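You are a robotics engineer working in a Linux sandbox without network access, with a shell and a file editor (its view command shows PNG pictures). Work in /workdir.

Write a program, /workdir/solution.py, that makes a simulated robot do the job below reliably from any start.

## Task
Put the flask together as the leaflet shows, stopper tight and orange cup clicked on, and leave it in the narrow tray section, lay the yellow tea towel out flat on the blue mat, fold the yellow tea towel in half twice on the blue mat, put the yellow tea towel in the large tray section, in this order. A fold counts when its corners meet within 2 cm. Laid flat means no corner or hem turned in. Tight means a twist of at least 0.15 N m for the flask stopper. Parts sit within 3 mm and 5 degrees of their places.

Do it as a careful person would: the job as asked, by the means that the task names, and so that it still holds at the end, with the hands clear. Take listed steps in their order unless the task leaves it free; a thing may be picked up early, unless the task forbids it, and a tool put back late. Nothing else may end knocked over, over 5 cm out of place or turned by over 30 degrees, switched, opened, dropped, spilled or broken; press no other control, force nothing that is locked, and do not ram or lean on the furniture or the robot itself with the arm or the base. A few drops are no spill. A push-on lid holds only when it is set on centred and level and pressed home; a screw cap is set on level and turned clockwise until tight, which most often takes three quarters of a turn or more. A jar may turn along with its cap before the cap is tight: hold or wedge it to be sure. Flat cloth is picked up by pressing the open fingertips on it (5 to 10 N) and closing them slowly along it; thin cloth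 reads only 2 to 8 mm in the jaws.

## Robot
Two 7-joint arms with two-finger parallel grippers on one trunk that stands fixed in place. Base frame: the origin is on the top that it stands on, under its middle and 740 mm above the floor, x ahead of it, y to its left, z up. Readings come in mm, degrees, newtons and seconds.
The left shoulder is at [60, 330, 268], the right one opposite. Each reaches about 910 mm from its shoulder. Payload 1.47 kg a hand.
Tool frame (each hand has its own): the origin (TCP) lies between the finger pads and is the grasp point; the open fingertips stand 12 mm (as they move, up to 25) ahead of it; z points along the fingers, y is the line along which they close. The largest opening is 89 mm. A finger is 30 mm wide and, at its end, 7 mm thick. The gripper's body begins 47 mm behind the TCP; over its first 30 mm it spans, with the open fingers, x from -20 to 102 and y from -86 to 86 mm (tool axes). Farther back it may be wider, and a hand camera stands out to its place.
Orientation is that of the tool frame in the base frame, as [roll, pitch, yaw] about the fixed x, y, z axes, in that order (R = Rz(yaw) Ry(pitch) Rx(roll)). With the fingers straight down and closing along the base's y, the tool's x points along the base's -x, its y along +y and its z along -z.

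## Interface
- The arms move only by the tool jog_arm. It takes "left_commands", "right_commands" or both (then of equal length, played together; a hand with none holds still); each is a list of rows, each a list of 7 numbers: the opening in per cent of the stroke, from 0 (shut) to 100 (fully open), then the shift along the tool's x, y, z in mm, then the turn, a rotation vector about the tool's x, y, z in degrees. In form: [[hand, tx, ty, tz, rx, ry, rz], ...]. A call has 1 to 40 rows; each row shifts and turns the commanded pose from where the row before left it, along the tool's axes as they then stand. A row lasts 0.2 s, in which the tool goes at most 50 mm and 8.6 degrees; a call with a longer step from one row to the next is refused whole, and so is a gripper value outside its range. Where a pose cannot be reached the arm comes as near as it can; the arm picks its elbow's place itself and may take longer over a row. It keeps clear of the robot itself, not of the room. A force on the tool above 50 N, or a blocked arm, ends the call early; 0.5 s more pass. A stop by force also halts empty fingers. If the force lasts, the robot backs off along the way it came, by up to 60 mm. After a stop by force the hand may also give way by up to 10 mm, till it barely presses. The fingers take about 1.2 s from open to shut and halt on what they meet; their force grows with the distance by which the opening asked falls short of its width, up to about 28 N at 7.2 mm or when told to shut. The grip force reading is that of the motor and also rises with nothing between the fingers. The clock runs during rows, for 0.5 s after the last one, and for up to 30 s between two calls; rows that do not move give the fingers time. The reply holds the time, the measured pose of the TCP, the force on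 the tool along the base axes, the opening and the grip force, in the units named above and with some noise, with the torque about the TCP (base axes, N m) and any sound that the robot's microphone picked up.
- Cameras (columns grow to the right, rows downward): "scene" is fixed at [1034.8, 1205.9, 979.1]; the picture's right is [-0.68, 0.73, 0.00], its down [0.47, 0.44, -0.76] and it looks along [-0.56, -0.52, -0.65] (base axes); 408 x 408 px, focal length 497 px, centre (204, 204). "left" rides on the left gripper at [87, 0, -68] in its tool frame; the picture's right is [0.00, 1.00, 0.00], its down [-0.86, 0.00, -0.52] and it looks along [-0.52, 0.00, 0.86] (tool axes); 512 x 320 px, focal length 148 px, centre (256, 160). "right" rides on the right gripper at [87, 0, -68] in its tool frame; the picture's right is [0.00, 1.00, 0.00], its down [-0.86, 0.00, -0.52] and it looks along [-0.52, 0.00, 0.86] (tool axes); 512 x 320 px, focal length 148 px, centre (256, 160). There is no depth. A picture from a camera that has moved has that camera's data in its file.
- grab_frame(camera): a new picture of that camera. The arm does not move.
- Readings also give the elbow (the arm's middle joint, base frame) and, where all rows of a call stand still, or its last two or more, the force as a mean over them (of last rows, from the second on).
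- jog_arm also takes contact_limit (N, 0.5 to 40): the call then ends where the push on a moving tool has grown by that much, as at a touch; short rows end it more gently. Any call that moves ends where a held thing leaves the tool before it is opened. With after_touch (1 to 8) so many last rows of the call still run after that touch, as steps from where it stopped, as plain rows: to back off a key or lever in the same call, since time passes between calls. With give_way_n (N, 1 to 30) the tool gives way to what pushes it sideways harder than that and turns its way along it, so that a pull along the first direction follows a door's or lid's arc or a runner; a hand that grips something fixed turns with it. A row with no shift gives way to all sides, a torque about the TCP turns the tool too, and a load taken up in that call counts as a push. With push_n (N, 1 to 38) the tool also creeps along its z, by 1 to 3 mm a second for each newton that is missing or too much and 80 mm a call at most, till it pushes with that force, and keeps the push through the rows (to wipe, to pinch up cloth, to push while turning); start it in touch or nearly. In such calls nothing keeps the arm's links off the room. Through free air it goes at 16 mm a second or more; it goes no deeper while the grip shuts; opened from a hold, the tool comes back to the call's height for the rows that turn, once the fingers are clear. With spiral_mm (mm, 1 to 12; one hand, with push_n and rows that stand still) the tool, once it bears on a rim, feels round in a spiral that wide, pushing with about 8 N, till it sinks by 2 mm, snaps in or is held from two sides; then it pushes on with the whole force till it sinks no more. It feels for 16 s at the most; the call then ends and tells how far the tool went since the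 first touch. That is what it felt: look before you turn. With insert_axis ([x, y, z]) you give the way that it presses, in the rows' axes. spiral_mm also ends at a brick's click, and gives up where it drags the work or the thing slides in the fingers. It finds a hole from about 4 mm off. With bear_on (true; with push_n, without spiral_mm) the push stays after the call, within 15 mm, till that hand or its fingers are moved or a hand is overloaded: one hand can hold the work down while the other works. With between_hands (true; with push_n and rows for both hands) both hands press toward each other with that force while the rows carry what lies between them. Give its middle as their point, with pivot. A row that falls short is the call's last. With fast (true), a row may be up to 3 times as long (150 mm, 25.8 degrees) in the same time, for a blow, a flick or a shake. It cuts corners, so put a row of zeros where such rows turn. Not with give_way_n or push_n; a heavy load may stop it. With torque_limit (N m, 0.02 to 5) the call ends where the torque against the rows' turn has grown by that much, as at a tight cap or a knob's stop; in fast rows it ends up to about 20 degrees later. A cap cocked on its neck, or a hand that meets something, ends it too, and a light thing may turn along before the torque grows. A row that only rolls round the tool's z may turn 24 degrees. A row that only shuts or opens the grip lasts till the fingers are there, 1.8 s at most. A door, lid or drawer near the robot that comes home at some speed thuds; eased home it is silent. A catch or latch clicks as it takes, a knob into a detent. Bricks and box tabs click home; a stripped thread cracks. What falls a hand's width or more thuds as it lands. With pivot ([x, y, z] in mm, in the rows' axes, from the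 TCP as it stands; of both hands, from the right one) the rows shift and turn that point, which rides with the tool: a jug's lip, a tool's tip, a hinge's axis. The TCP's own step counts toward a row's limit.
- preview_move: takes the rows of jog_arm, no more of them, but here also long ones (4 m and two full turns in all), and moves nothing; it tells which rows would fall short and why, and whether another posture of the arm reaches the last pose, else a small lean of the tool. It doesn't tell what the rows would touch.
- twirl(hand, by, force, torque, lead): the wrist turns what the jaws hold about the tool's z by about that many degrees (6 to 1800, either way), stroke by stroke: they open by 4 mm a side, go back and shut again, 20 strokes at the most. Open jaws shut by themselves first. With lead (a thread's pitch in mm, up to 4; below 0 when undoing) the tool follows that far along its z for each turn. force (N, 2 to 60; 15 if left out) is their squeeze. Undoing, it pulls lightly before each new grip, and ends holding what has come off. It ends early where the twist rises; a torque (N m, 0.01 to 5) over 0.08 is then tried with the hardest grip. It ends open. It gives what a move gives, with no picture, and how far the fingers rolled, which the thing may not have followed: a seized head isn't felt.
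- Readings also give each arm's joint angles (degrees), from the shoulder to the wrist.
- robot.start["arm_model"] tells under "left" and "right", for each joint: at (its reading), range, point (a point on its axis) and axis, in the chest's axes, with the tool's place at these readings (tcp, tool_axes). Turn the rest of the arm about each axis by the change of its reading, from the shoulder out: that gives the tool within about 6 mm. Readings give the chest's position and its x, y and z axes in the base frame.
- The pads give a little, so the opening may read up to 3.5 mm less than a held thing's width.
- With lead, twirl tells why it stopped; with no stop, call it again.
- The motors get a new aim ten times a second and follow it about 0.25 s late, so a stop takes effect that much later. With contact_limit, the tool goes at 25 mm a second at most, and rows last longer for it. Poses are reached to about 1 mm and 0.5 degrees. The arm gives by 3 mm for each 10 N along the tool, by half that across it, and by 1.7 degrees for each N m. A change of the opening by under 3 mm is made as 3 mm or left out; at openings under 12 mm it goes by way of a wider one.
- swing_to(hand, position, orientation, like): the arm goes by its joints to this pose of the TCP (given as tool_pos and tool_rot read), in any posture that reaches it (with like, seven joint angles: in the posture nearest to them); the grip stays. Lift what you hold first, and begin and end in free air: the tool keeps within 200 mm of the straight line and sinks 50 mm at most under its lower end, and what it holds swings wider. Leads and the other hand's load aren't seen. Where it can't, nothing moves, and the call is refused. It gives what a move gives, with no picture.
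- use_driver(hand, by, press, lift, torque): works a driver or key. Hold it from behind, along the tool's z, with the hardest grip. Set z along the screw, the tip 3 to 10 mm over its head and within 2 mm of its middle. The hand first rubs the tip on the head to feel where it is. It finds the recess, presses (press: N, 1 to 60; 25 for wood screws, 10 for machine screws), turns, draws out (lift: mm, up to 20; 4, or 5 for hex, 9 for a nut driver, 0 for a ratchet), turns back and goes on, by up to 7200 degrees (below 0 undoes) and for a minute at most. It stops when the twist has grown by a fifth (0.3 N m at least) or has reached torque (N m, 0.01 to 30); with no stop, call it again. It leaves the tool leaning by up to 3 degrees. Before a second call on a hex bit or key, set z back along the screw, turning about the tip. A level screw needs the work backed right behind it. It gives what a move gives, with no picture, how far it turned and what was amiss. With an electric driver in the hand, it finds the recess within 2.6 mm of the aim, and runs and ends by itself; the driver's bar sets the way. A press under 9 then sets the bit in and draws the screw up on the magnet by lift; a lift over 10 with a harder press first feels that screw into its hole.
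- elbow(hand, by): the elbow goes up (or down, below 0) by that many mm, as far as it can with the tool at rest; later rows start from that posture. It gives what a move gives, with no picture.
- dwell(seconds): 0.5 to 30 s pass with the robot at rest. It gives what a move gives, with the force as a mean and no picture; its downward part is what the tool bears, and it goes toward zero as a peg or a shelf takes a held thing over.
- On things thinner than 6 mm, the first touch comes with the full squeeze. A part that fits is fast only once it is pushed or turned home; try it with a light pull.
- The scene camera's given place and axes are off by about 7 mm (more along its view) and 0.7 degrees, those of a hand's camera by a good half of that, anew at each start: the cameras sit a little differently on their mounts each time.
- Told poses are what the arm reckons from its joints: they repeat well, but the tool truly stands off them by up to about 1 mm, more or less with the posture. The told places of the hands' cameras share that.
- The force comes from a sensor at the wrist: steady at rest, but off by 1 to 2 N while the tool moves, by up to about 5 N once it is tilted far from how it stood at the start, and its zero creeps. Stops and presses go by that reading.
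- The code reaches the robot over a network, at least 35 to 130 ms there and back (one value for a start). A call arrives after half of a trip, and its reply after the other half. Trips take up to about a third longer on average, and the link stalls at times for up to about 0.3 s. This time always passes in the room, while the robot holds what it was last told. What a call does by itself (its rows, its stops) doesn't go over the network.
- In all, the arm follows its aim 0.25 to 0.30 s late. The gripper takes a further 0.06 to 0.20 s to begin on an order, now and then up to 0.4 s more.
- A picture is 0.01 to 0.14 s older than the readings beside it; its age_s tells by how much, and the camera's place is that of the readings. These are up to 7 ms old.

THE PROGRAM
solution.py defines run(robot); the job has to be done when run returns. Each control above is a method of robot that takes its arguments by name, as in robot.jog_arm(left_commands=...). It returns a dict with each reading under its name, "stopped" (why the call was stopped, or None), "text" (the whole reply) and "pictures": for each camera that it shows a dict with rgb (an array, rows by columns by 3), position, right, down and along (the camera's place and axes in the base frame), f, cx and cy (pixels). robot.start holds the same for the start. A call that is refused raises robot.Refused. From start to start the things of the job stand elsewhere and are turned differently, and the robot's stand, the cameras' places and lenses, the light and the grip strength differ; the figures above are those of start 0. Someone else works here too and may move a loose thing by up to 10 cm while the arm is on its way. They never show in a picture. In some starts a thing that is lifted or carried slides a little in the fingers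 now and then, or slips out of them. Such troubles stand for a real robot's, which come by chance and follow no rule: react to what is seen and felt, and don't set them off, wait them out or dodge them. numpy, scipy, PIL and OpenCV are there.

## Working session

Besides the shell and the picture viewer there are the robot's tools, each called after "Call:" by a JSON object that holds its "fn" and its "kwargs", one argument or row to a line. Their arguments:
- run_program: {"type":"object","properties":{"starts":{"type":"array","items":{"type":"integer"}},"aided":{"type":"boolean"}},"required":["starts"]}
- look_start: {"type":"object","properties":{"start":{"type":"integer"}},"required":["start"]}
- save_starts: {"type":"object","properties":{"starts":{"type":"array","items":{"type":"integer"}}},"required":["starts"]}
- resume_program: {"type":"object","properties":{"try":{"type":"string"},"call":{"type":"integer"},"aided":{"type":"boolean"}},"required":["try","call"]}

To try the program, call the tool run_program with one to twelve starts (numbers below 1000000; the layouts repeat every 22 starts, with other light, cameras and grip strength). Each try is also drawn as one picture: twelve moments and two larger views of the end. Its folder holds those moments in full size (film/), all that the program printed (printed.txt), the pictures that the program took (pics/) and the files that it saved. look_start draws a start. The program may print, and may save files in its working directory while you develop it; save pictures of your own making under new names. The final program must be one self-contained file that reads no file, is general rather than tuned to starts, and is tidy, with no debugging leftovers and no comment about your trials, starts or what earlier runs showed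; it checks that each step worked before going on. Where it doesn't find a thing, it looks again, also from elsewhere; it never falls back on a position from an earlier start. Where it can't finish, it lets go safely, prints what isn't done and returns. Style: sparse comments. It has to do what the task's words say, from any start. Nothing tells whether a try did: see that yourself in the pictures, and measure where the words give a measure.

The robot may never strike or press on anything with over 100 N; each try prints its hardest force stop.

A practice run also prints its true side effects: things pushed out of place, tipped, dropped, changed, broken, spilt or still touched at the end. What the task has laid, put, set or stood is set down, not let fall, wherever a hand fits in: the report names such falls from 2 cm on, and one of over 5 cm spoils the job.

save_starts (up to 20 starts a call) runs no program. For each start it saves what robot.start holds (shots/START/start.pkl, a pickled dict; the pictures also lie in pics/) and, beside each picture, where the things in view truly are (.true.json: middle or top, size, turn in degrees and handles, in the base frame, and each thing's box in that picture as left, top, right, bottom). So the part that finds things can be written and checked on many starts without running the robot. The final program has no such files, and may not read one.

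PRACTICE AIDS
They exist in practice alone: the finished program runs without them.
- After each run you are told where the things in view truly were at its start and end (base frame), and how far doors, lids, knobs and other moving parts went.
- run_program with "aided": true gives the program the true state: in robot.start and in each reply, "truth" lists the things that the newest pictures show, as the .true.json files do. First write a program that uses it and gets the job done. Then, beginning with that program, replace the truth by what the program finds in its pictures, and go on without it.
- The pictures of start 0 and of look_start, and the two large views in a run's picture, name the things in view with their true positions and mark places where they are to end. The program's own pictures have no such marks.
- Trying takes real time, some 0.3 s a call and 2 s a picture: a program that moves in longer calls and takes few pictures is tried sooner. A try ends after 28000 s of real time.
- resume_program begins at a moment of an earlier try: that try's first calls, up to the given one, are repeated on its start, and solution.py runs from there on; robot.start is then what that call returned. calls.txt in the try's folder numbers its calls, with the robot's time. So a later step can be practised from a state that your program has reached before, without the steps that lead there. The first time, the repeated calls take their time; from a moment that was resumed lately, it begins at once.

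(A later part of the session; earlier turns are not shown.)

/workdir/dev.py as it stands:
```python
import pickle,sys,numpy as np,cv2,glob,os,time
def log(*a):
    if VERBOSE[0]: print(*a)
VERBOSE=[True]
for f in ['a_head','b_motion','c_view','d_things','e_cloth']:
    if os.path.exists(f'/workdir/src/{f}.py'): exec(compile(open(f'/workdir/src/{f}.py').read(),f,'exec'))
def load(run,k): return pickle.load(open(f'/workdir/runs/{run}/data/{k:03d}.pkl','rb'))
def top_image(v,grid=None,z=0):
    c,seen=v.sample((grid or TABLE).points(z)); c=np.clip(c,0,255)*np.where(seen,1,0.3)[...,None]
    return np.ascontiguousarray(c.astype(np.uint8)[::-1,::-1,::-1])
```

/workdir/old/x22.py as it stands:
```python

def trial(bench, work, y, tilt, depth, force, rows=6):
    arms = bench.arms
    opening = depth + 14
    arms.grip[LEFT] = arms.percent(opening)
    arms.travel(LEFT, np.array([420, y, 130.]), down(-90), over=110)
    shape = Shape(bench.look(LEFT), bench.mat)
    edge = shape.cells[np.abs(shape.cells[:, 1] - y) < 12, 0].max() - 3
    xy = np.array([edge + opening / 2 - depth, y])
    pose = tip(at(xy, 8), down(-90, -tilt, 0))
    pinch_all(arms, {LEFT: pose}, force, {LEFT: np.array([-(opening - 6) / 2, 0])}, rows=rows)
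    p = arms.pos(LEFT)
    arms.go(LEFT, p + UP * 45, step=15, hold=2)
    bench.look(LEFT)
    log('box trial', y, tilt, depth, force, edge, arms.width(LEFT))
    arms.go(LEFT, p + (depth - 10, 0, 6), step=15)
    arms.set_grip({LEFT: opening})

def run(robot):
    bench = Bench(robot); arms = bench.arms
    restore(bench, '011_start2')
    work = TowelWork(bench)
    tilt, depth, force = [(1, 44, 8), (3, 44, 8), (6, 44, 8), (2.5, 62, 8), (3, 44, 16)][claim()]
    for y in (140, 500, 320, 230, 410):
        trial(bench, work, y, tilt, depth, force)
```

View /workdir/viz/m.png

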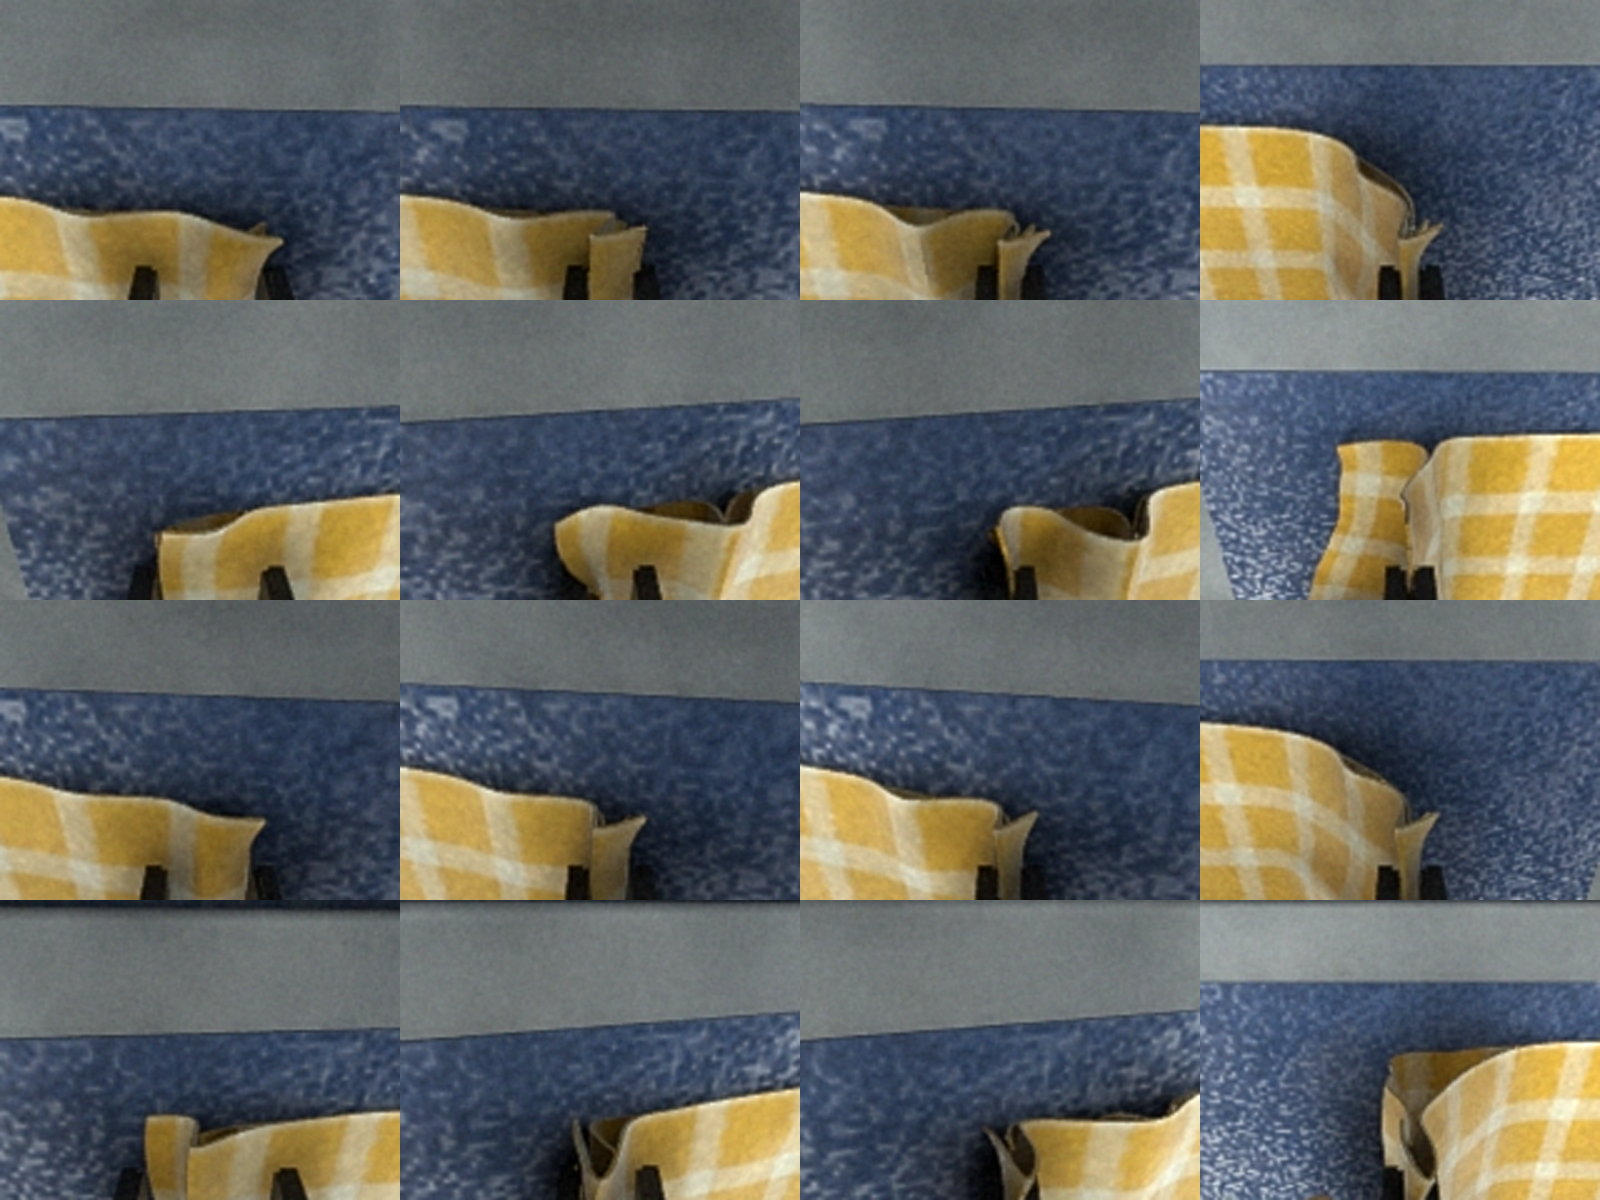

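```bash
cd /workdir && python3 - <<'E'
from dev import *
for k in range(2,22):
    s=load('053_start2',k)['state']; print(k,s['left_tool_pos'],s['left_tool_rot'],s['left_force'],s['left_moment'],s['left_grip_width'])
E
grep -n "edgewise\|def hem_grasp" -A12 old/x22.py | head -50; ls old; grep -n "opening\|Grasp(" old/x1[0-2].py | head -20
```

```text
a_head.py
b_motion.py
base0.py
c_view.py
d_things.py
e_cloth.py
f_bench.py
g_flask.py
h_towel.py
h_towel_035.py
h_towel_045.py
h_towel_047.py
x1.py
x10.py
x11.py
x12.py
x13.py
x14.py
x15.py
x16.py
x17.py
x18.py
x19.py
x2.py
x20.py
x21.py
x22.py
x3.py
x4.py
x5.py
x6.py
x7.py
x8.py
x9.py
y_carry.py
y_fold2.py
y_lib.py
z_dev.py
old/x11.py:11:def pinch(arms, hand, xy, yaw, opening, force, rows):
old/x11.py:12:    arms.grip[hand] = arms.percent(opening)
old/x11.py:21:    log('pinch', hand, np.round(xy), round(yaw), opening, force, rows, 'width', arms.width(hand), near_corner(xy), round(arms.state['t'] - t, 1))
old/x11.py:39:def pinch_all(arms, poses, opening, force, rows=3):
old/x11.py:43:    g = arms.percent(opening)
old/x12.py:11:def pinch(arms, hand, xy, yaw, opening, force, rows):
old/x12.py:12:    arms.grip[hand] = arms.percent(opening)
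old/x12.py:21:    log('pinch', hand, np.round(xy), round(yaw), opening, force, rows, 'width', arms.width(hand), near_corner(xy), round(arms.state['t'] - t, 1))
old/x12.py:39:def pinch_all(arms, poses, opening, force, rows=3):
old/x12.py:43:    g = arms.percent(opening)
old/x12.py:125:    for y, opening, force, rows in ((290, 85, 9, 6), (160, 60, 20, 4), (410, 60, 4, 4), (290, 60, 10, 12)):
old/x12.py:126:        p, r = at((420 if y == 290 else 416, y), 8 + fingers(opening)), down(0)
old/x12.py:127:        arms.grip[LEFT] = arms.percent(opening)
old/x12.py:129:        pinch_all(arms, {LEFT: (p, r)}, opening, force, rows)
old/x12.py:133:        log('pinch lifted', y, opening, force, w, arms.width(LEFT), arms.state['left_grasp_force'])
old/x12.py:137:        arms.jog({LEFT: [[arms.percent(opening) * g, 0, 0, 0, 0, 0, 0] for g in (0.3, 0.6, 1)]}, push_n=5)
old/x12.py:138:        arms.grip[LEFT] = arms.percent(opening)Traceback (most recent call last):
  File "<stdin>", line 3, in <module>
KeyError: 'left_tool_pos'
```

```bash
cd /workdir && ls && wc -l src/*.py
```

```text
crops.py
ctx.py
dev.py
ev.py
g.sh
last.sh
mk.sh
mock.py
mont.py
old
pics
runs
shots
show.py
solution.py
sp.sh
src
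st.py
start0
t_cal.py
t_cam.py
t_clear.py
t_col.py
t_gap.py
t_k.py
t_k2.py
t_k3.py
t_k4.py
t_leaf.py
t_m.py
t_mask.py
t_ov.py
t_parts.py
t_ring.py
t_sh.py
t_str.py
t_top.py
t_tray.py
t_tray2.py
viz
   62 src/a_head.py
  231 src/b_motion.py
  206 src/c_view.py
  139 src/d_things.py
   83 src/e_cloth.py
   59 src/f_bench.py
  249 src/g_flask.py
  412 src/h_towel.py
   13 src/r_main.py
   16 src/x1.py
   31 src/x2.py
   41 src/x3.py
   83 src/z_dev.py
 1625 total
```

```bash
cd /workdir && cat src/h_towel.py
```

```text
# ---------------------------------------------------------------- the towel

TOWEL = np.array([292.0, 434.0])
FRINGE = 3.0        # silhouettes come out this much too large on each side
SIDE = {LEFT: 1, RIGHT: -1}
TWISTS = range(-90, 91, 15)
ROUNDS = 4
STRIP, PACKET = TOWEL / (2, 1), TOWEL / 2
CORNERS = list(product((-1, 1), repeat=2))


class Grasp(NamedTuple):
    pose: tuple
    opening: float
    sweep: np.ndarray = np.zeros(3)     # how far the hand goes while it shuts


class TowelWork:
    """Spreads, folds and stows the towel."""

    def __init__(self, bench):
        self.bench, self.arms, self.mat = bench, bench.arms, bench.mat
        self.middle = self.mat.centre[1] + 8
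        self.far = self.mat.corner((1, 0))[0]

    def see(self, pos, z=3, box=None, hand=LEFT):
        """The towel's silhouette from a place, or failing that from higher up."""
        for higher in (0, 80, 160):
            self.arms.travel(hand, np.add(pos, (0, 0, higher), dtype=float), down(0), over=130)
            try:
                shape = Shape(self.bench.look(hand), self.mat, z, box)
                tw()
                log('box', shape.box.centre.round(), shape.box.size.round(), round(shape.box.yaw), round(shape.area / TOWEL.prod(), 3), [round(shape.gap(s)) for s in product((-1, 1), repeat=2)])
                return shape
            except Trouble:
                continue
        raise Trouble('the towel is not in sight')

    def overview(self):
        return self.see((345, self.middle, 330))

    def holds(self, *hands):
        return all(0.5 < self.arms.width(h) < 28 for h in hands)

    def pinch(self, grasps, force=7, rows=3):
        """Press the open fingertips on the cloth and shut them along it."""
        arms = self.arms
        for hand, grasp in grasps.items():
            arms.grip[hand] = arms.percent(grasp.opening)
        arms.move({h: [(g.pose[0] + UP * 20, g.pose[1])] for h, g in grasps.items()}, hold=3)
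        arms.move({h: [g.pose] for h, g in grasps.items()}, step=5, contact_limit=4)
        arms.jog({h: arms.still(h, 5) for h in grasps}, push_n=force)
        shutting = {}
        for hand, grasp in grasps.items():
            x, y, _ = grasp.pose[1].T @ grasp.sweep / rows
            shutting[hand] = [[g, x, y, 0, 0, 0, 0] for g in np.linspace(arms.grip[hand], 7, rows + 1)[1:]] + [[0] * 7]
            arms.grip[hand] = 0.0
        arms.jog(shutting, push_n=force)
        arms.shift(grasps, UP * 25, step=15, hold=2)
        log('pinch', [(h, arms.tips(h).round(), arms.width(h), near_corner(arms.tips(h)[:2])) for h in grasps])

    def take(self, spots):
        """Pinch up the top layer; spots gives each hand a (point, way to go deeper in, yaw)."""
        for extra in (0, 8, 16):
            try:
                grasps = {h: Grasp(self.arms.reach(h, at(xy + extra * inward, 6), yaw, TWISTS), 44 + extra)
                          for h, (xy, inward, yaw) in spots.items() if not (extra and self.holds(h))}
            except Trouble:
                break
            for hand, grasp in grasps.items():
                self.arms.travel(hand, grasp.pose[0] + UP * 70, grasp.pose[1], over=130)
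            self.pinch(grasps)
            if self.holds(*spots):
                return True
        self.put_down()
        return False

    def take_corners(self, shape, corners):
        """Take two corners, with the fingers closing across the line between them."""
        line = heading(corners[LEFT] - corners[RIGHT])
        inward = {h: direction(shape.inward(xy)) for h, xy in corners.items()}
        return self.take({h: (xy + 28 * inward[h], inward[h], line) for h, xy in corners.items()})

    def take_tip(self, hand, shape, tip):
        """Take one corner, so that it will point away from the other hand."""
        inward = direction(shape.inward(tip))
        return self.take({hand: (tip + 28 * inward, inward, heading(-SIDE[hand] * inward))})

    def release(self, hands, away=(0, 0), opening=40):
        self.arms.set_grip(dict.fromkeys(hands, opening))
        self.arms.shift(hands, at(away, 12), UP * 85, step=30)
        if RIGHT in hands:
            self.bench.park()

    def put_down(self):
        """Lower the shut hands and let go."""
        arms = self.arms
        shut = [h for h in BOTH if arms.grip[h] == 0]
        if shut:
            arms.move({h: [(at(np.minimum(arms.pos(h)[:2], (self.far, np.inf)), 60), None)] for h in shut}, 10,
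                      contact_limit=6)
            self.release(shut)

    def lead(self, marks, span, middle=None, step=30, **options):
        """Lead both hands, a span apart across the table, through marks of (x, height)."""
        middle = self.middle if middle is None else middle
        self.arms.move({h: [self.arms.reach(h, (x, middle + side * span / 2, z), 90) for x, z in marks]
                        for h, side in SIDE.items()}, step, **options)
        for hand in BOTH:
            self.arms.tidy(hand)

    def span(self):
        return dist(self.arms.tips(LEFT)[:2], self.arms.tips(RIGHT)[:2])

    def stretch(self, x, most, middle=None):
        """Lift both held corners and draw them apart until the cloth is taut; gives the span."""
        arms = self.arms
        span = min(self.span(), most) - 15
        arms.shift(BOTH, UP * 70)
        self.lead([(x, 300)], span, middle, hold=1)
        arms.move({h: [(arms.aim[h][0] + (0, side * (most - span) / 2, 0), None)] for h, side in SIDE.items()},
                  step=3.5, contact_limit=2)
        log('span', span, self.span(), arms.state['stopped'] is not None, arms.width(LEFT), arms.width(RIGHT))
        return self.span() - 4

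    def shake(self, hands, stroke=70):
        """Swing the hanging towel so that clinging flaps fall open."""
        arms = self.arms
        rows = {h: [[0, 0, s * stroke * np.sign(arms.rot(h)[0, 1]), 0, 0, 0, 0]
                    for s in (0.5, 0, -1, 0, 1, 0, -1, 0, 1, 0, -0.5, 0, 0, 0, 0)] for h in hands}
        arms.jog(rows, {h: arms.aim[h] for h in hands}, fast=True)
        log('note shake', [arms.width(h) for h in hands])

    def lay(self, way, shake=False):
        """Hang the towel from its held hem and lay it down, going away from the robot (1) or toward it (-1)."""
        arms = self.arms
        span = self.stretch(self.far - 67 - 90 * (way > 0), 415)
        if shake:
            self.shake(BOTH)
        if way > 0:
            marks = [(-320, 300), (-316, 245), (-200, 170), (-70, 70), (-20, 25), (2, 14)]
        else:
            marks = [(73, 300), (73, 200), (-17, 130), (-167, 50), (-247, 30), (-284, 30)]
        self.lead([(self.far + marks[0][0], marks[0][1])], span, hold=3)
        self.lead([(self.far + x, z) for x, z in marks[1:]], span, step=25)
        if way < 0:
            arms.set_grip(dict.fromkeys(BOTH, 40))
            for x, y in (-262, -6), (-335, 22):
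                poses = {h: arms.reach(h, (self.far + x, self.middle + side * (span / 2 + y), 8), 90)
                         for h, side in SIDE.items()}
                arms.move({h: [(p + UP * 15 * abs(r[2, 0]), r)] for h, (p, r) in poses.items()}, 10)
        self.release(BOTH, (10 * way, 0))

    def string_out(self):
        """Hang the towel from the left hand and draw it out across the mat."""
        arms = self.arms
        start, end = np.array([self.far, self.middle - 280]), np.array([self.far - 260, self.middle + 280])
        yaw = heading(end - start)
        arms.shift([LEFT], UP * 80)
        arms.swing(LEFT, *arms.reach(LEFT, (self.far - 65, np.clip(arms.pos(LEFT)[1], 200, 450), 555), yaw))
        self.shake([LEFT])
        arms.move({LEFT: [arms.reach(LEFT, at(start, 545), yaw)]}, 25, hold=5)
        marks = [(0.08, 490), (0.3, 375), (0.65, 130), (0.8, 60), (1, 24)]
        arms.move({LEFT: [arms.reach(LEFT, at(start + (end - start) * s, z), yaw) for s, z in marks]}, 35)
        return self.holds(LEFT)

    def take_diagonal(self, shape):
        """The end that trails behind a dragged cloth is a corner, and opposite a dragged corner."""
        spot = shape.farthest(shape.centre)
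        for attempt in range(6):
            if not (self.take_tip(LEFT, shape, spot) and self.string_out()):
                self.put_down()
                shape = self.overview()
                spot = shape.farthest(spot)
                continue
            head = self.arms.tips(LEFT)[:2]
            shape = self.see((360, self.middle - 150, 300), hand=RIGHT)
            tail = shape.farthest(head)
            log('length', dist(head, tail), near_corner(head), near_corner(tail))
            if dist(head, tail) > 455 and tail[0] < self.far + 25 and tail[1] < 285:
                return self.take_tip(RIGHT, shape, tail) and self.holds(LEFT)
            self.bench.park()
            self.release([LEFT])
            flaps = [c for c in shape.corners() if min(dist(c, head), dist(c, tail)) > 150]
            spot = flaps[0] if flaps and attempt % 3 == 2 else tail
        return False

    def take_long_hem(self):
        """Lay down the held diagonal, so that the other corners trail, and take both ends of a long hem."""
        span = self.stretch(self.far, 505, self.middle + 20)
        marks = [(13, 250), (-47, 210), (-187, 65), (-242, 16)]
        self.lead([(self.far + x, z) for x, z in marks], span, self.middle + 20)
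        self.release(BOTH)
        shape = self.overview()
        left, right = shape.extreme((-0.5, 1)), shape.extreme((-0.5, -1))
        flaps = [c for c in shape.corners() if self.far - 140 < c[0] < self.far + 35]
        hems = [(left, c) for c in flaps] + [(c, right) for c in flaps]
        hems = [hem for hem in hems if 360 < dist(*hem) < 465 and hem[1][1] < 290]
        # the two halves overlap, and only the upper one's hem comes free when it is lifted
        on_top = [shape.runs_along((left + right) / 2 + (70, 0), heading(a - b)) for a, b in hems]
        log('flaps', [(c, round(dist(c, left)), round(dist(c, right)), near_corner(c)) for c in flaps], on_top)
        return max(on_top, default=0) > 0 and self.take_corners(shape, dict(zip(BOTH, hems[np.argmax(on_top)])))

    def retrieve(self):
        """Bring the towel back to the mat from the tray."""
        tray = self.bench.tray
        shape = self.see(at(tray.world((LARGE_AT, -80)), 300), 15)
        free = (tray.outside(TABLE.xy) > 35) | (large_section(tray).outside(TABLE.xy) < -35)
        free &= ~TABLE.within(tray.world((NARROW_AT, 0)), 140)
        spot = peak(TABLE, ndimage.distance_transform_edt(shape.mask) * free)[0]
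        if self.take({LEFT: (spot, np.zeros(2), 0)}):
            self.string_out()
            self.release([LEFT])

    def lies_as(self, shape, size, slack, gap):
        """Whether the towel lies on the mat as a rectangle of this size."""
        return (np.abs(shape.box.size - size - 2 * FRINGE).max() < slack and shape.area > 0.95 * size.prod()
                and max(shape.gap(c) for c in CORNERS) < gap and abs(shape.box.yaw) < 10
                and max(self.mat.outside(shape.corner(c)) for c in CORNERS) < 2)

    def iron(self, start, end, z):
        """Pass the shut fingertips just over the cloth, which runs out its waves and curls."""
        arms = self.arms
        yaw = wrap(heading(end - start), 180) + 90
        poses = [arms.reach(LEFT, at(xy, z), yaw - 180 * (yaw > 90 + arms.outward(LEFT, end))) for xy in (start, end)]
        (first, rot), (last, end_rot) = [(pos + UP * 15 * abs(rot[2, 0]), rot) for pos, rot in poses]
        arms.travel(LEFT, first + UP * 45, rot, over=105)
        arms.set_grip({LEFT: 0})
        arms.move({LEFT: [(first, rot), (last, end_rot), (last + UP * 50, end_rot)]}, 14)
        arms.set_grip({LEFT: 44})

    def hems(self, shape):
        """Where the hems meet at each corner and how much cloth is missing there, each seen from above it."""
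        near = {side: self.see((145, shape.box.corner((-1, side))[1] - 25 * side, 210), box=shape.box)
                for side in (-1, 1)}
        views = {c: shape if c[0] > 0 else near[c[1]] for c in CORNERS}
        log('note hems', [(view.square_corner(c).round(), round(view.gap(c))) for c, view in views.items()])
        return {c: (view.square_corner(c), view.gap(c)) for c, view in views.items()}

    def smooth(self, shape):
        """Iron out curled corners; gives the four corners if the towel then lies flat."""
        for attempt in range(2):
            if not self.lies_as(shape, TOWEL, 20, 30):
                return None
            hems = self.hems(shape)
            if max(gap for _, gap in hems.values()) < 10:
                return {c: xy for c, (xy, _) in hems.items()}
            if attempt == 0:
                for c, (xy, gap) in hems.items():
                    if gap >= 10:
                        log('note iron', c)
                        self.iron(xy - 50 * np.array(c), xy + 10 * np.array(c), 7.5)
                shape = self.overview()
        return None

    def spread(self):
        """Lay the towel out flat; the hem that trails comes out smooth, so the two long hems take turns."""
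        way, in_a_row = 1, 0
        for _ in range(30):
            self.put_down()
            shape = self.overview()
            if way < 0 and self.lies_as(shape, TOWEL, 20, 30):
                flat = self.smooth(shape)
                if flat:
                    log('FLAT')
                    return flat
                shape = self.overview()
            nearly = shape.area > 0.7 * TOWEL.prod() and abs(shape.box.yaw) < 25
            if self.bench.tray.outside(shape.outline).min() < 15:
                self.retrieve()
                continue
            if nearly and shape.box.size[1] > (370 if in_a_row < 2 else 430) and in_a_row < 6:
                way, in_a_row = -way, in_a_row + 1
                held = self.take_corners(shape, {h: shape.corner((way, side)) for h, side in SIDE.items()})
            else:
                way, in_a_row = 1, 0
                held = self.take_diagonal(shape) and self.take_long_hem()
            if held:
                log('LAY', way)
                self.lay(way, shake=in_a_row == 0)
        raise Trouble('the towel could not be laid out flat')

    def fold_lengthwise(self, corners):
        """Lift the towel by its middle line, let the halves hang together, and draw it back over the table's edge."""
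        log('STAGE fold1')
        ends = {h: corners[1, side] + unit(corners[-1, side] - corners[1, side]) * (STRIP[0] + FRINGE) for h, side in SIDE.items()}
        along, centre = unit(ends[LEFT] - ends[RIGHT]), (ends[LEFT] + ends[RIGHT]) / 2
        if not self.take({h: (ends[h] - 20 * side * along, -side * along, heading(along)) for h, side in SIDE.items()}):
            return None
        span = self.span()
        self.lead([(centre[0], 160)], span, centre[1], step=25, hold=2)
        if not self.holds(*BOTH):
            return None
        self.lead([(self.far + 73, 160)], span + 4, step=25, hold=10)
        self.lead([(self.far + x, z) for x, z in [(73, 90), (-17, 55), (-119, 20), (-162, 8)]], span + 4, step=20)
        self.release(BOTH, (-15, 0), opening=30)
        strip = self.overview()
        return strip if self.lies_as(strip, STRIP, 22, 30) else None

    def take_edge(self, edge, outward, bite, lean):
        """One finger stands on the cloth while the other sweeps all its layers up against it."""
        opening = bite + 14
        rot = down(wrap(heading(outward) + 90, 180), -lean, heading(outward))
        grasp = Grasp(tips_at(at(edge + outward * (opening / 2 - bite), 8), rot), opening,
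                      at(-outward * (opening - 6) / 2, 0))
        self.arms.travel(LEFT, grasp.pose[0] + UP * 50, rot, over=110)
        self.pinch({LEFT: grasp}, 8, rows=6)
        return self.holds(LEFT)

    def draw(self, origin, way, marks, step=25, yaw=None):
        """Lead the left hand, closing along a line, through marks of (distance along it, height)."""
        rot = down(wrap(heading(way) + 90, 180) if yaw is None else yaw)
        self.arms.move({LEFT: [tips_at(at(origin + way * along, z), rot) for along, z in marks]}, step, hold=1)
        return self.holds(LEFT)

    def end_of(self, box, side, z):
        """The two corners at one end of the folded towel, from close by."""
        shape = self.see(at(box.corner((0, side)) - (20, 20 * side), 210), z)
        return [shape.extreme(np.array([s, side]) @ box.axes) - FRINGE * side * box.axes[1] for s in (-1, 1)]

    def pat(self, corner, along, across, floor):
        """Press down the waves behind the open corner."""
        self.arms.set_grip({LEFT: 0})
        yaw = self.arms.state[LEFT + '_tool_rot'][2]
        marks = [(back, floor + z) for back in (-55, -35, -15) for z in (48, 9, 9, 48)]
        self.draw(corner - 20 * across, along, marks, 15, yaw)
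        self.arms.set_grip({LEFT: 44})

    def fold_across(self, strip):
        """Lay the strip's right end on its left end, open corner on open corner."""
        log('STAGE fold2')
        VAR['fold'] = v = (VAR['fold'] + 1) % 3
        log('VARIANT fold', v)
        (across, along), bite, inset = strip.box.axes, (46, 54, 54)[v], 45
        goal = self.end_of(strip.box, 1, 6)[1]
        near, far = self.end_of(strip.box, -1, 6)
        edge = far + unit(near - far) * inset
        if not self.take_edge(edge, -along, bite, 5):
            return None
        log('note', near, far, goal)
        line = goal - across * inset
        self.draw(line, along, [(-340, 90), (-284, 130)])
        if not self.draw(line, along, [(-230, 170), (-130, 110), (-24 - bite, 55)]):
            return None
        if v == 0:
            self.draw(line, along, [(9 - bite, 16)], 20)
            self.arms.set_grip({LEFT: 36})
            self.draw(line, along, [(-22, 20), (22, 20), (32, 50), (10, 100)], 12)
            self.bench.look(LEFT); tw()
            side = goal - across * 14
            self.iron(side - along * 75, side + along * 25, 20)
        elif v == 1:
            self.draw(line, along, [(9 - bite, 38)], 12)
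            self.bench.look(LEFT); tw()
            self.arms.set_grip({LEFT: 66})
            self.arms.shift([LEFT], UP * 50)
        else:
            self.draw(line, along, [(12 - bite, 22)], 12)
            self.bench.look(LEFT); tw()
            self.arms.jog({LEFT: [[g, 0, 5, 0, 0, 0, 0] for g in (20, 31, 42, 53, 64, 75)] + [[75] + [0] * 6] * 2})
            self.arms.grip[LEFT] = 75
            self.arms.shift([LEFT], UP * 60)
        self.bench.look(LEFT); tw()
        self.pat(goal, along, across, 1)
        packet = self.see(at(goal - along * 105 - (90, 0), 240), 10)
        return packet if self.lies_as(packet, PACKET, 26, 25) else None

    def stow(self, packet):
        """Hang the folded towel from its open end, which keeps the corners together, and lay it in the large section."""
        log('STAGE stow')
        self.bench.check_tray()
        VAR['stow'] = (VAR['stow'] + 1) % 2
        log('VARIANT stow', VAR['stow'])
        tray, bite, inset = self.bench.tray, (68, 74)[VAR['stow']], 58
        packet = self.see(at(packet.box.corner((0, 1)) - (20, 60), 210), 10)
        across, along = packet.box.axes
        edge = packet.box.corner((1, 1)) - along * FRINGE - across * (inset + FRINGE)
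        if not self.take_edge(edge, along, bite, 6):
            return False
        if not self.draw(edge, -along, [(110, 100), (150, 170), (150, 235)]):
            return False
        self.bench.look(LEFT); tw()
        line, yaw = (tray.world((0, inset - 76)), tray.axes[0]), tray.yaw - 90
        hanging, end = 218 - bite, 154 - bite
        self.draw(*line, [(-50, 235)], 30, yaw)
        self.draw(*line, [(-58, hanging + 30)], 15, yaw)
        self.draw(*line, [(-62, hanging + 6), (-30, hanging - 18), (end - 58, 72), (end - 23, 44), (end, 40)], 16, yaw)
        self.bench.look(LEFT); tw()
        self.arms.set_grip({LEFT: 70})
        self.arms.shift([LEFT], UP * 50)
        self.bench.look(LEFT); tw()
        self.pat(tray.world((142, -76)), tray.axes[0], -tray.axes[1], TRAY_FLOOR)
        packet = self.see(at(tray.world((LARGE_AT, 0)) - (20, 0), 260), 18)
        log('note outside', large_section(tray).outside(packet.outline).max())
        return (large_section(tray).outside(packet.outline).max() < 12
                and np.abs(packet.box.size - PACKET[::-1] - 2 * FRINGE).max() < 28)

    def run(self):
        for _ in range(ROUNDS):
            try:
                log('STAGE spread')
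                strip = self.fold_lengthwise(self.spread())
                packet = strip and self.fold_across(strip)
                if packet and self.stow(packet):
                    return
            except self.arms.robot.Refused as why:
                log('note refused', why)
            finally:
                self.put_down()
        raise Trouble('the towel is not folded and in the tray')
```

```bash
cd /workdir && cat src/a_head.py src/b_motion.py
```

```text
"""Assemble a flask, then spread, fold and stow a tea towel, with two arms."""
from itertools import product
from typing import Callable, NamedTuple

import cv2
import numpy as np
from scipy import ndimage, optimize
from scipy.spatial.transform import Rotation

BOTH = LEFT, RIGHT = 'left', 'right'
UP = np.array([0.0, 0.0, 1.0])


class Trouble(Exception):
    pass


# ---------------------------------------------------------------- geometry

def unit(v):
    v = np.asarray(v, float)
    return v / (np.linalg.norm(v) + 1e-12)


def dist(a, b):
    return float(np.linalg.norm(np.asarray(a, float) - np.asarray(b, float)))


def at(xy, z):
    return np.array([xy[0], xy[1], z], float)


def heading(v):
    return float(np.degrees(np.arctan2(v[1], v[0])))


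def direction(angle):
    return np.array([np.cos(np.radians(angle)), np.sin(np.radians(angle))])


def wrap(angle, period=360.0):
    return (angle + period / 2) % period - period / 2


def turn(rotvec):
    return Rotation.from_rotvec(rotvec, degrees=True).as_matrix()


def rotvec(matrix):
    return Rotation.from_matrix(matrix).as_rotvec(degrees=True)


def frame(z, x):
    z = unit(z)
    x = unit(np.asarray(x, float) - z * np.dot(x, z))
    return np.column_stack([x, np.cross(z, x), z])


def down(yaw, lean=0.0, toward=0.0):
    """Fingers down, camera on the side `yaw`, tips leaning by `lean` to the side `toward`."""
    return turn(at(direction(toward - 90), 0) * lean) @ frame(-UP, at(direction(yaw), 0))


# ---------------------------------------------------------------- arms

ELBOW_LIMIT = -105      # the elbows keep ahead of this x, clear of the window
LEANS = range(-40, 41, 8)


class Chain:
    """Kinematics of one arm in the base frame."""

    def __init__(self, model, chest):
        self.zero = np.array(model['at'], float)
        self.range = np.array(model['range'], float)
        self.points = np.array(model['point'], float) + chest
        self.axes = np.array([unit(a) for a in model['axis']])
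        self.tcp = np.array(model['tcp'], float) + chest
        self.tool = Rotation.from_matrix(np.array(model['tool_axes'], float).T).as_matrix()
        self.base = self.points[0, :2]
        self.sense = np.sign(self.axes[0, 2])

    def forward(self, q):
        rot, shift = np.eye(3), np.zeros(3)
        points, axes = [], []
        steps = Rotation.from_rotvec(self.axes * (q - self.zero)[:, None], degrees=True).as_matrix()
        for point, axis, step in zip(self.points, self.axes, steps):
            points.append(rot @ point + shift)
            axes.append(rot @ axis)
            shift = shift + rot @ (point - step @ point)
            rot = rot @ step
        return rot @ self.tcp + shift, rot @ self.tool, np.array(points), np.array(axes)

    def inverse(self, pos, rot):
        """Joint angles for a pose with the elbow up, or None when it is not within easy reach."""
        wrist = pos - 200 * rot[:, 2]
        q = np.array([self.sense * heading(wrist[:2] - self.base), 0, 0, 110, 0, 70, 0], float)
        free = [0, 1, 3, 4, 5, 6]
        for count in range(60):
            p, r, points, axes = self.forward(q)
            if count == 0:
                x = r.T @ rot[:, 0]
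                q[6] = heading(x) * np.sign(axes[6] @ r[:, 2])
                continue
            error = np.r_[pos - p, 200 * np.radians(rotvec(rot @ r.T))]
            if np.linalg.norm(error) < 0.5:
                q[6] = wrap(q[6])
                inside = (q > self.range[:, 0] + 6) & (q < self.range[:, 1] - 6)
                return q if inside.all() and q[3] > 30 and points[3, 0] > ELBOW_LIMIT else None
            jac = np.vstack([np.cross(axes, p - points).T, 200 * axes.T])[:, free]
            step = np.degrees(np.linalg.solve(jac.T @ jac + 100 * np.eye(6), jac.T @ error))
            q[free] += step * min(1.0, 20 / np.abs(step).max())
        return None

    def roll_between(self, q0, q1):
        rots = [self.forward(q0 + (q1 - q0) * s)[1] for s in np.linspace(0, 1, 9)]
        return sum(rotvec(a.T @ b)[2] for a, b in zip(rots, rots[1:]))


class Arms:
    """Moves the hands to poses given in the base frame."""

    def __init__(self, robot):
        self.robot = robot
        self.state = robot.start
        chest = np.array(robot.start['chest position'], float)
        self.chain = {h: Chain(robot.start['arm_model'][h], chest) for h in (LEFT, RIGHT)} \
            if 'arm_model' in robot.start else load_chains()
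        self.grip = {h: self.percent(self.width(h)) if self.width(h) > 9 else 0.0 for h in (LEFT, RIGHT)}
        self.aim = {h: (self.pos(h), self.rot(h)) for h in (LEFT, RIGHT)}

    def pos(self, hand):
        return np.array(self.state[hand + '_tool_pos'], float)

    def rot(self, hand):
        return Rotation.from_euler('xyz', self.state[hand + '_tool_rot'], degrees=True).as_matrix()

    def joints(self, hand):
        return np.array(self.state[hand + '_joint angles'], float)

    def width(self, hand):
        return float(self.state[hand + '_grip_width'])

    def force(self, hand):
        return np.array(self.state[hand + '_force'], float)

    def outward(self, hand, xy):
        return heading(np.asarray(xy)[:2] - self.chain[hand].base)

    @staticmethod
    def percent(width):
        return float(np.clip(width / 0.89, 0, 100))

    def call(self, name, aims=None, **args):
        """Call the robot, and keep track of the poses that the next rows start from."""
        self.state = getattr(self.robot, name)(**args)
        trace(self, name, args)
        for hand, aim in (aims or {}).items():
            near = aim and dist(aim[0], self.pos(hand)) < 3 and np.abs(rotvec(aim[1].T @ self.rot(hand))).max() < 2
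            self.aim[hand] = aim if near and not self.state['stopped'] else (self.pos(hand), self.rot(hand))
        return self.state

    def jog(self, rows, aims=None, **options):
        commands = {h + '_commands': [[float(v) for v in row] for row in r] for h, r in rows.items()}
        return self.call('jog_arm', aims or dict.fromkeys(rows), **commands, **options)

    def still(self, hand, count=1):
        return [[self.grip[hand], 0, 0, 0, 0, 0, 0]] * count

    def set_grip(self, widths):
        for hand, width in widths.items():
            self.grip[hand] = self.percent(width)
        return self.jog({h: self.still(h) for h in widths}, {h: self.aim[h] for h in widths})

    def leg(self, hand, start, goal, joints, around):
        """A function from 0..1 to poses, the number of rows it needs, and the joints at its end."""
        (p0, r0), (p1, r1) = start, goal
        chain = self.chain[hand]
        swing = np.cross(UP, r0.T @ r1[:, 2])
        swing = unit(swing) * np.degrees(np.arctan2(np.linalg.norm(swing), r0[:, 2] @ r1[:, 2]))
        roll = rotvec((r0 @ turn(swing)).T @ r1)[2]
        if around or abs(roll) > 20:
            end = chain.inverse(p1, r1)
            if end is not None:
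                roll += 360 * round((chain.roll_between(joints, end) - roll) / 360)
                joints = end
        a, b = p0[:2] - chain.base, p1[:2] - chain.base

        def pose(s):
            p = p0 + (p1 - p0) * s
            if around:
                radius = np.linalg.norm(a) * (1 - s) + np.linalg.norm(b) * s
                p[:2] = chain.base + radius * direction(heading(a) * (1 - s) + heading(b) * s)
            return p, r0 @ turn(swing * s) @ turn(UP * roll * s)

        marks = [pose(s)[0] for s in np.linspace(0, 1, 9)]
        length = 8 * max(dist(u, v) for u, v in zip(marks, marks[1:]))
        return pose, length, np.hypot(np.linalg.norm(swing), roll), joints

    def move(self, ways, step=45.0, around=False, hold=0, **options):
        """Lead each hand through its list of (position, orientation); the hands keep in step."""
        poses = {h: [self.aim[h]] for h in ways}
        joints = {h: self.joints(h) for h in ways}
        for goals in zip(*ways.values()):
            legs, count = {}, 1
            for hand, (p, r) in zip(ways, goals):
                start = poses[hand][-1]
                goal = np.asarray(p, float), start[1] if r is None else r
                legs[hand], length, angle, joints[hand] = self.leg(hand, start, goal, joints[hand], around)
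                count = max(count, int(np.ceil(length / step)), int(np.ceil(angle / 8.2)))
            for hand in ways:
                poses[hand] += [legs[hand](i / count) for i in range(1, count + 1)]
        rows = {h: [[self.grip[h], *(r0.T @ (p1 - p0)), *rotvec(r0.T @ r1)]
                    for (p0, r0), (p1, r1) in zip(way, way[1:])] + self.still(h, hold)
                for h, way in poses.items()}
        for first in range(0, len(rows[next(iter(rows))]), 40):
            aims = {h: way[:first + 41][-1] for h, way in poses.items()}
            self.jog({h: r[first:first + 40] for h, r in rows.items()}, aims, **options)
            if self.state['stopped']:
                return False
        return all(dist(self.pos(h), poses[h][-1][0]) < 8 for h in ways)

    def go(self, hand, pos, rot=None, **options):
        return self.move({hand: [(pos, rot)]}, **options)

    def rise(self, hand, z):
        if self.pos(hand)[2] < z - 3:
            self.go(hand, at(self.aim[hand][0], z))

    def swing(self, hand, pos, rot):
        """Go by the joints to a pose, ending with the elbow up."""
        pos = np.asarray(pos, float)
        like = self.chain[hand].inverse(pos, rot)
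        if like is None:
            raise Trouble(f'the {hand} hand does not reach {pos.round()}')
        pitch = -np.arcsin(np.clip(rot[2, 0], -1, 1))
        yaw = np.arctan2(rot[1, 0], rot[0, 0]) if np.hypot(*rot[:2, 0]) > 1e-6 else 0.0
        rest = (turn(UP * np.degrees(yaw)) @ turn([0, np.degrees(pitch), 0])).T @ rot
        angles = np.degrees([np.arctan2(rest[2, 1], rest[1, 1]), pitch, yaw])
        self.call('swing_to', {hand: (pos, rot)}, hand=hand, position=pos.tolist(), orientation=angles.tolist(),
                  like=like.tolist())

    def tidy(self, hand):
        """Bring a drifted elbow back up."""
        if abs(self.joints(hand)[2]) > 25 or self.state[hand + '_elbow'][0] < ELBOW_LIMIT:
            self.call('elbow', {hand: self.aim[hand]}, hand=hand, by=150)

    def travel(self, hand, pos, rot, over):
        """Go to a pose, crossing the table no lower than `over`."""
        if dist(self.pos(hand)[:2], pos[:2]) < 20:
            over = 0
        self.rise(hand, over)
        self.swing(hand, at(pos, max(over, pos[2])), rot)
        if over > pos[2]:
            self.go(hand, pos, hold=1)

    def reach(self, hand, tips, yaw, twists=(0,)):
        """A pose with the shut fingertips at a point, closing level, leaning as little as the reach allows."""
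        for lean, twist in sorted(product(LEANS, twists), key=lambda c: 2 * abs(c[0]) + abs(c[1])):
            pose = tips_at(tips, down(yaw + twist, lean, yaw + twist))
            if self.chain[hand].inverse(*pose) is not None:
                return pose
        raise Trouble(f'the {hand} hand does not reach {np.round(tips)}')

    def shift(self, hands, *steps, **options):
        """Move hands by steps from where they truly are, which after a push is not where they were sent."""
        self.move({h: [(self.pos(h) + s, None) for s in np.cumsum(steps, axis=0)] for h in hands}, **options)
        self.aim.update({h: (self.pos(h), self.rot(h)) for h in hands})

    def feel(self, hand, z, limit=3, step=5):
        """Go straight down to z, or to the first touch; tell whether there was one."""
        self.go(hand, at(self.aim[hand][0], z), step=step, contact_limit=limit)
        return bool(self.state['stopped'])

    def push(self, hand, force, **options):
        return self.jog({hand: self.still(hand, 5)}, push_n=force, **options)

    def tips(self, hand):
        return self.pos(hand) + self.rot(hand)[:, 2] * fingers(self.width(hand))

    def picture(self, camera):
        reply = self.robot.grab_frame(camera=camera)
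        record(self, camera, reply)
        return reply['pictures'][camera]


def fingers(width):
    """How far the fingertips stand ahead of the TCP at an opening."""
    return float(np.interp(width, [25, 40, 58, 75, 89], [25, 24, 21, 17, 12]))


def tips_at(point, rot):
    return np.asarray(point, float) - rot[:, 2] * fingers(0), rot
```

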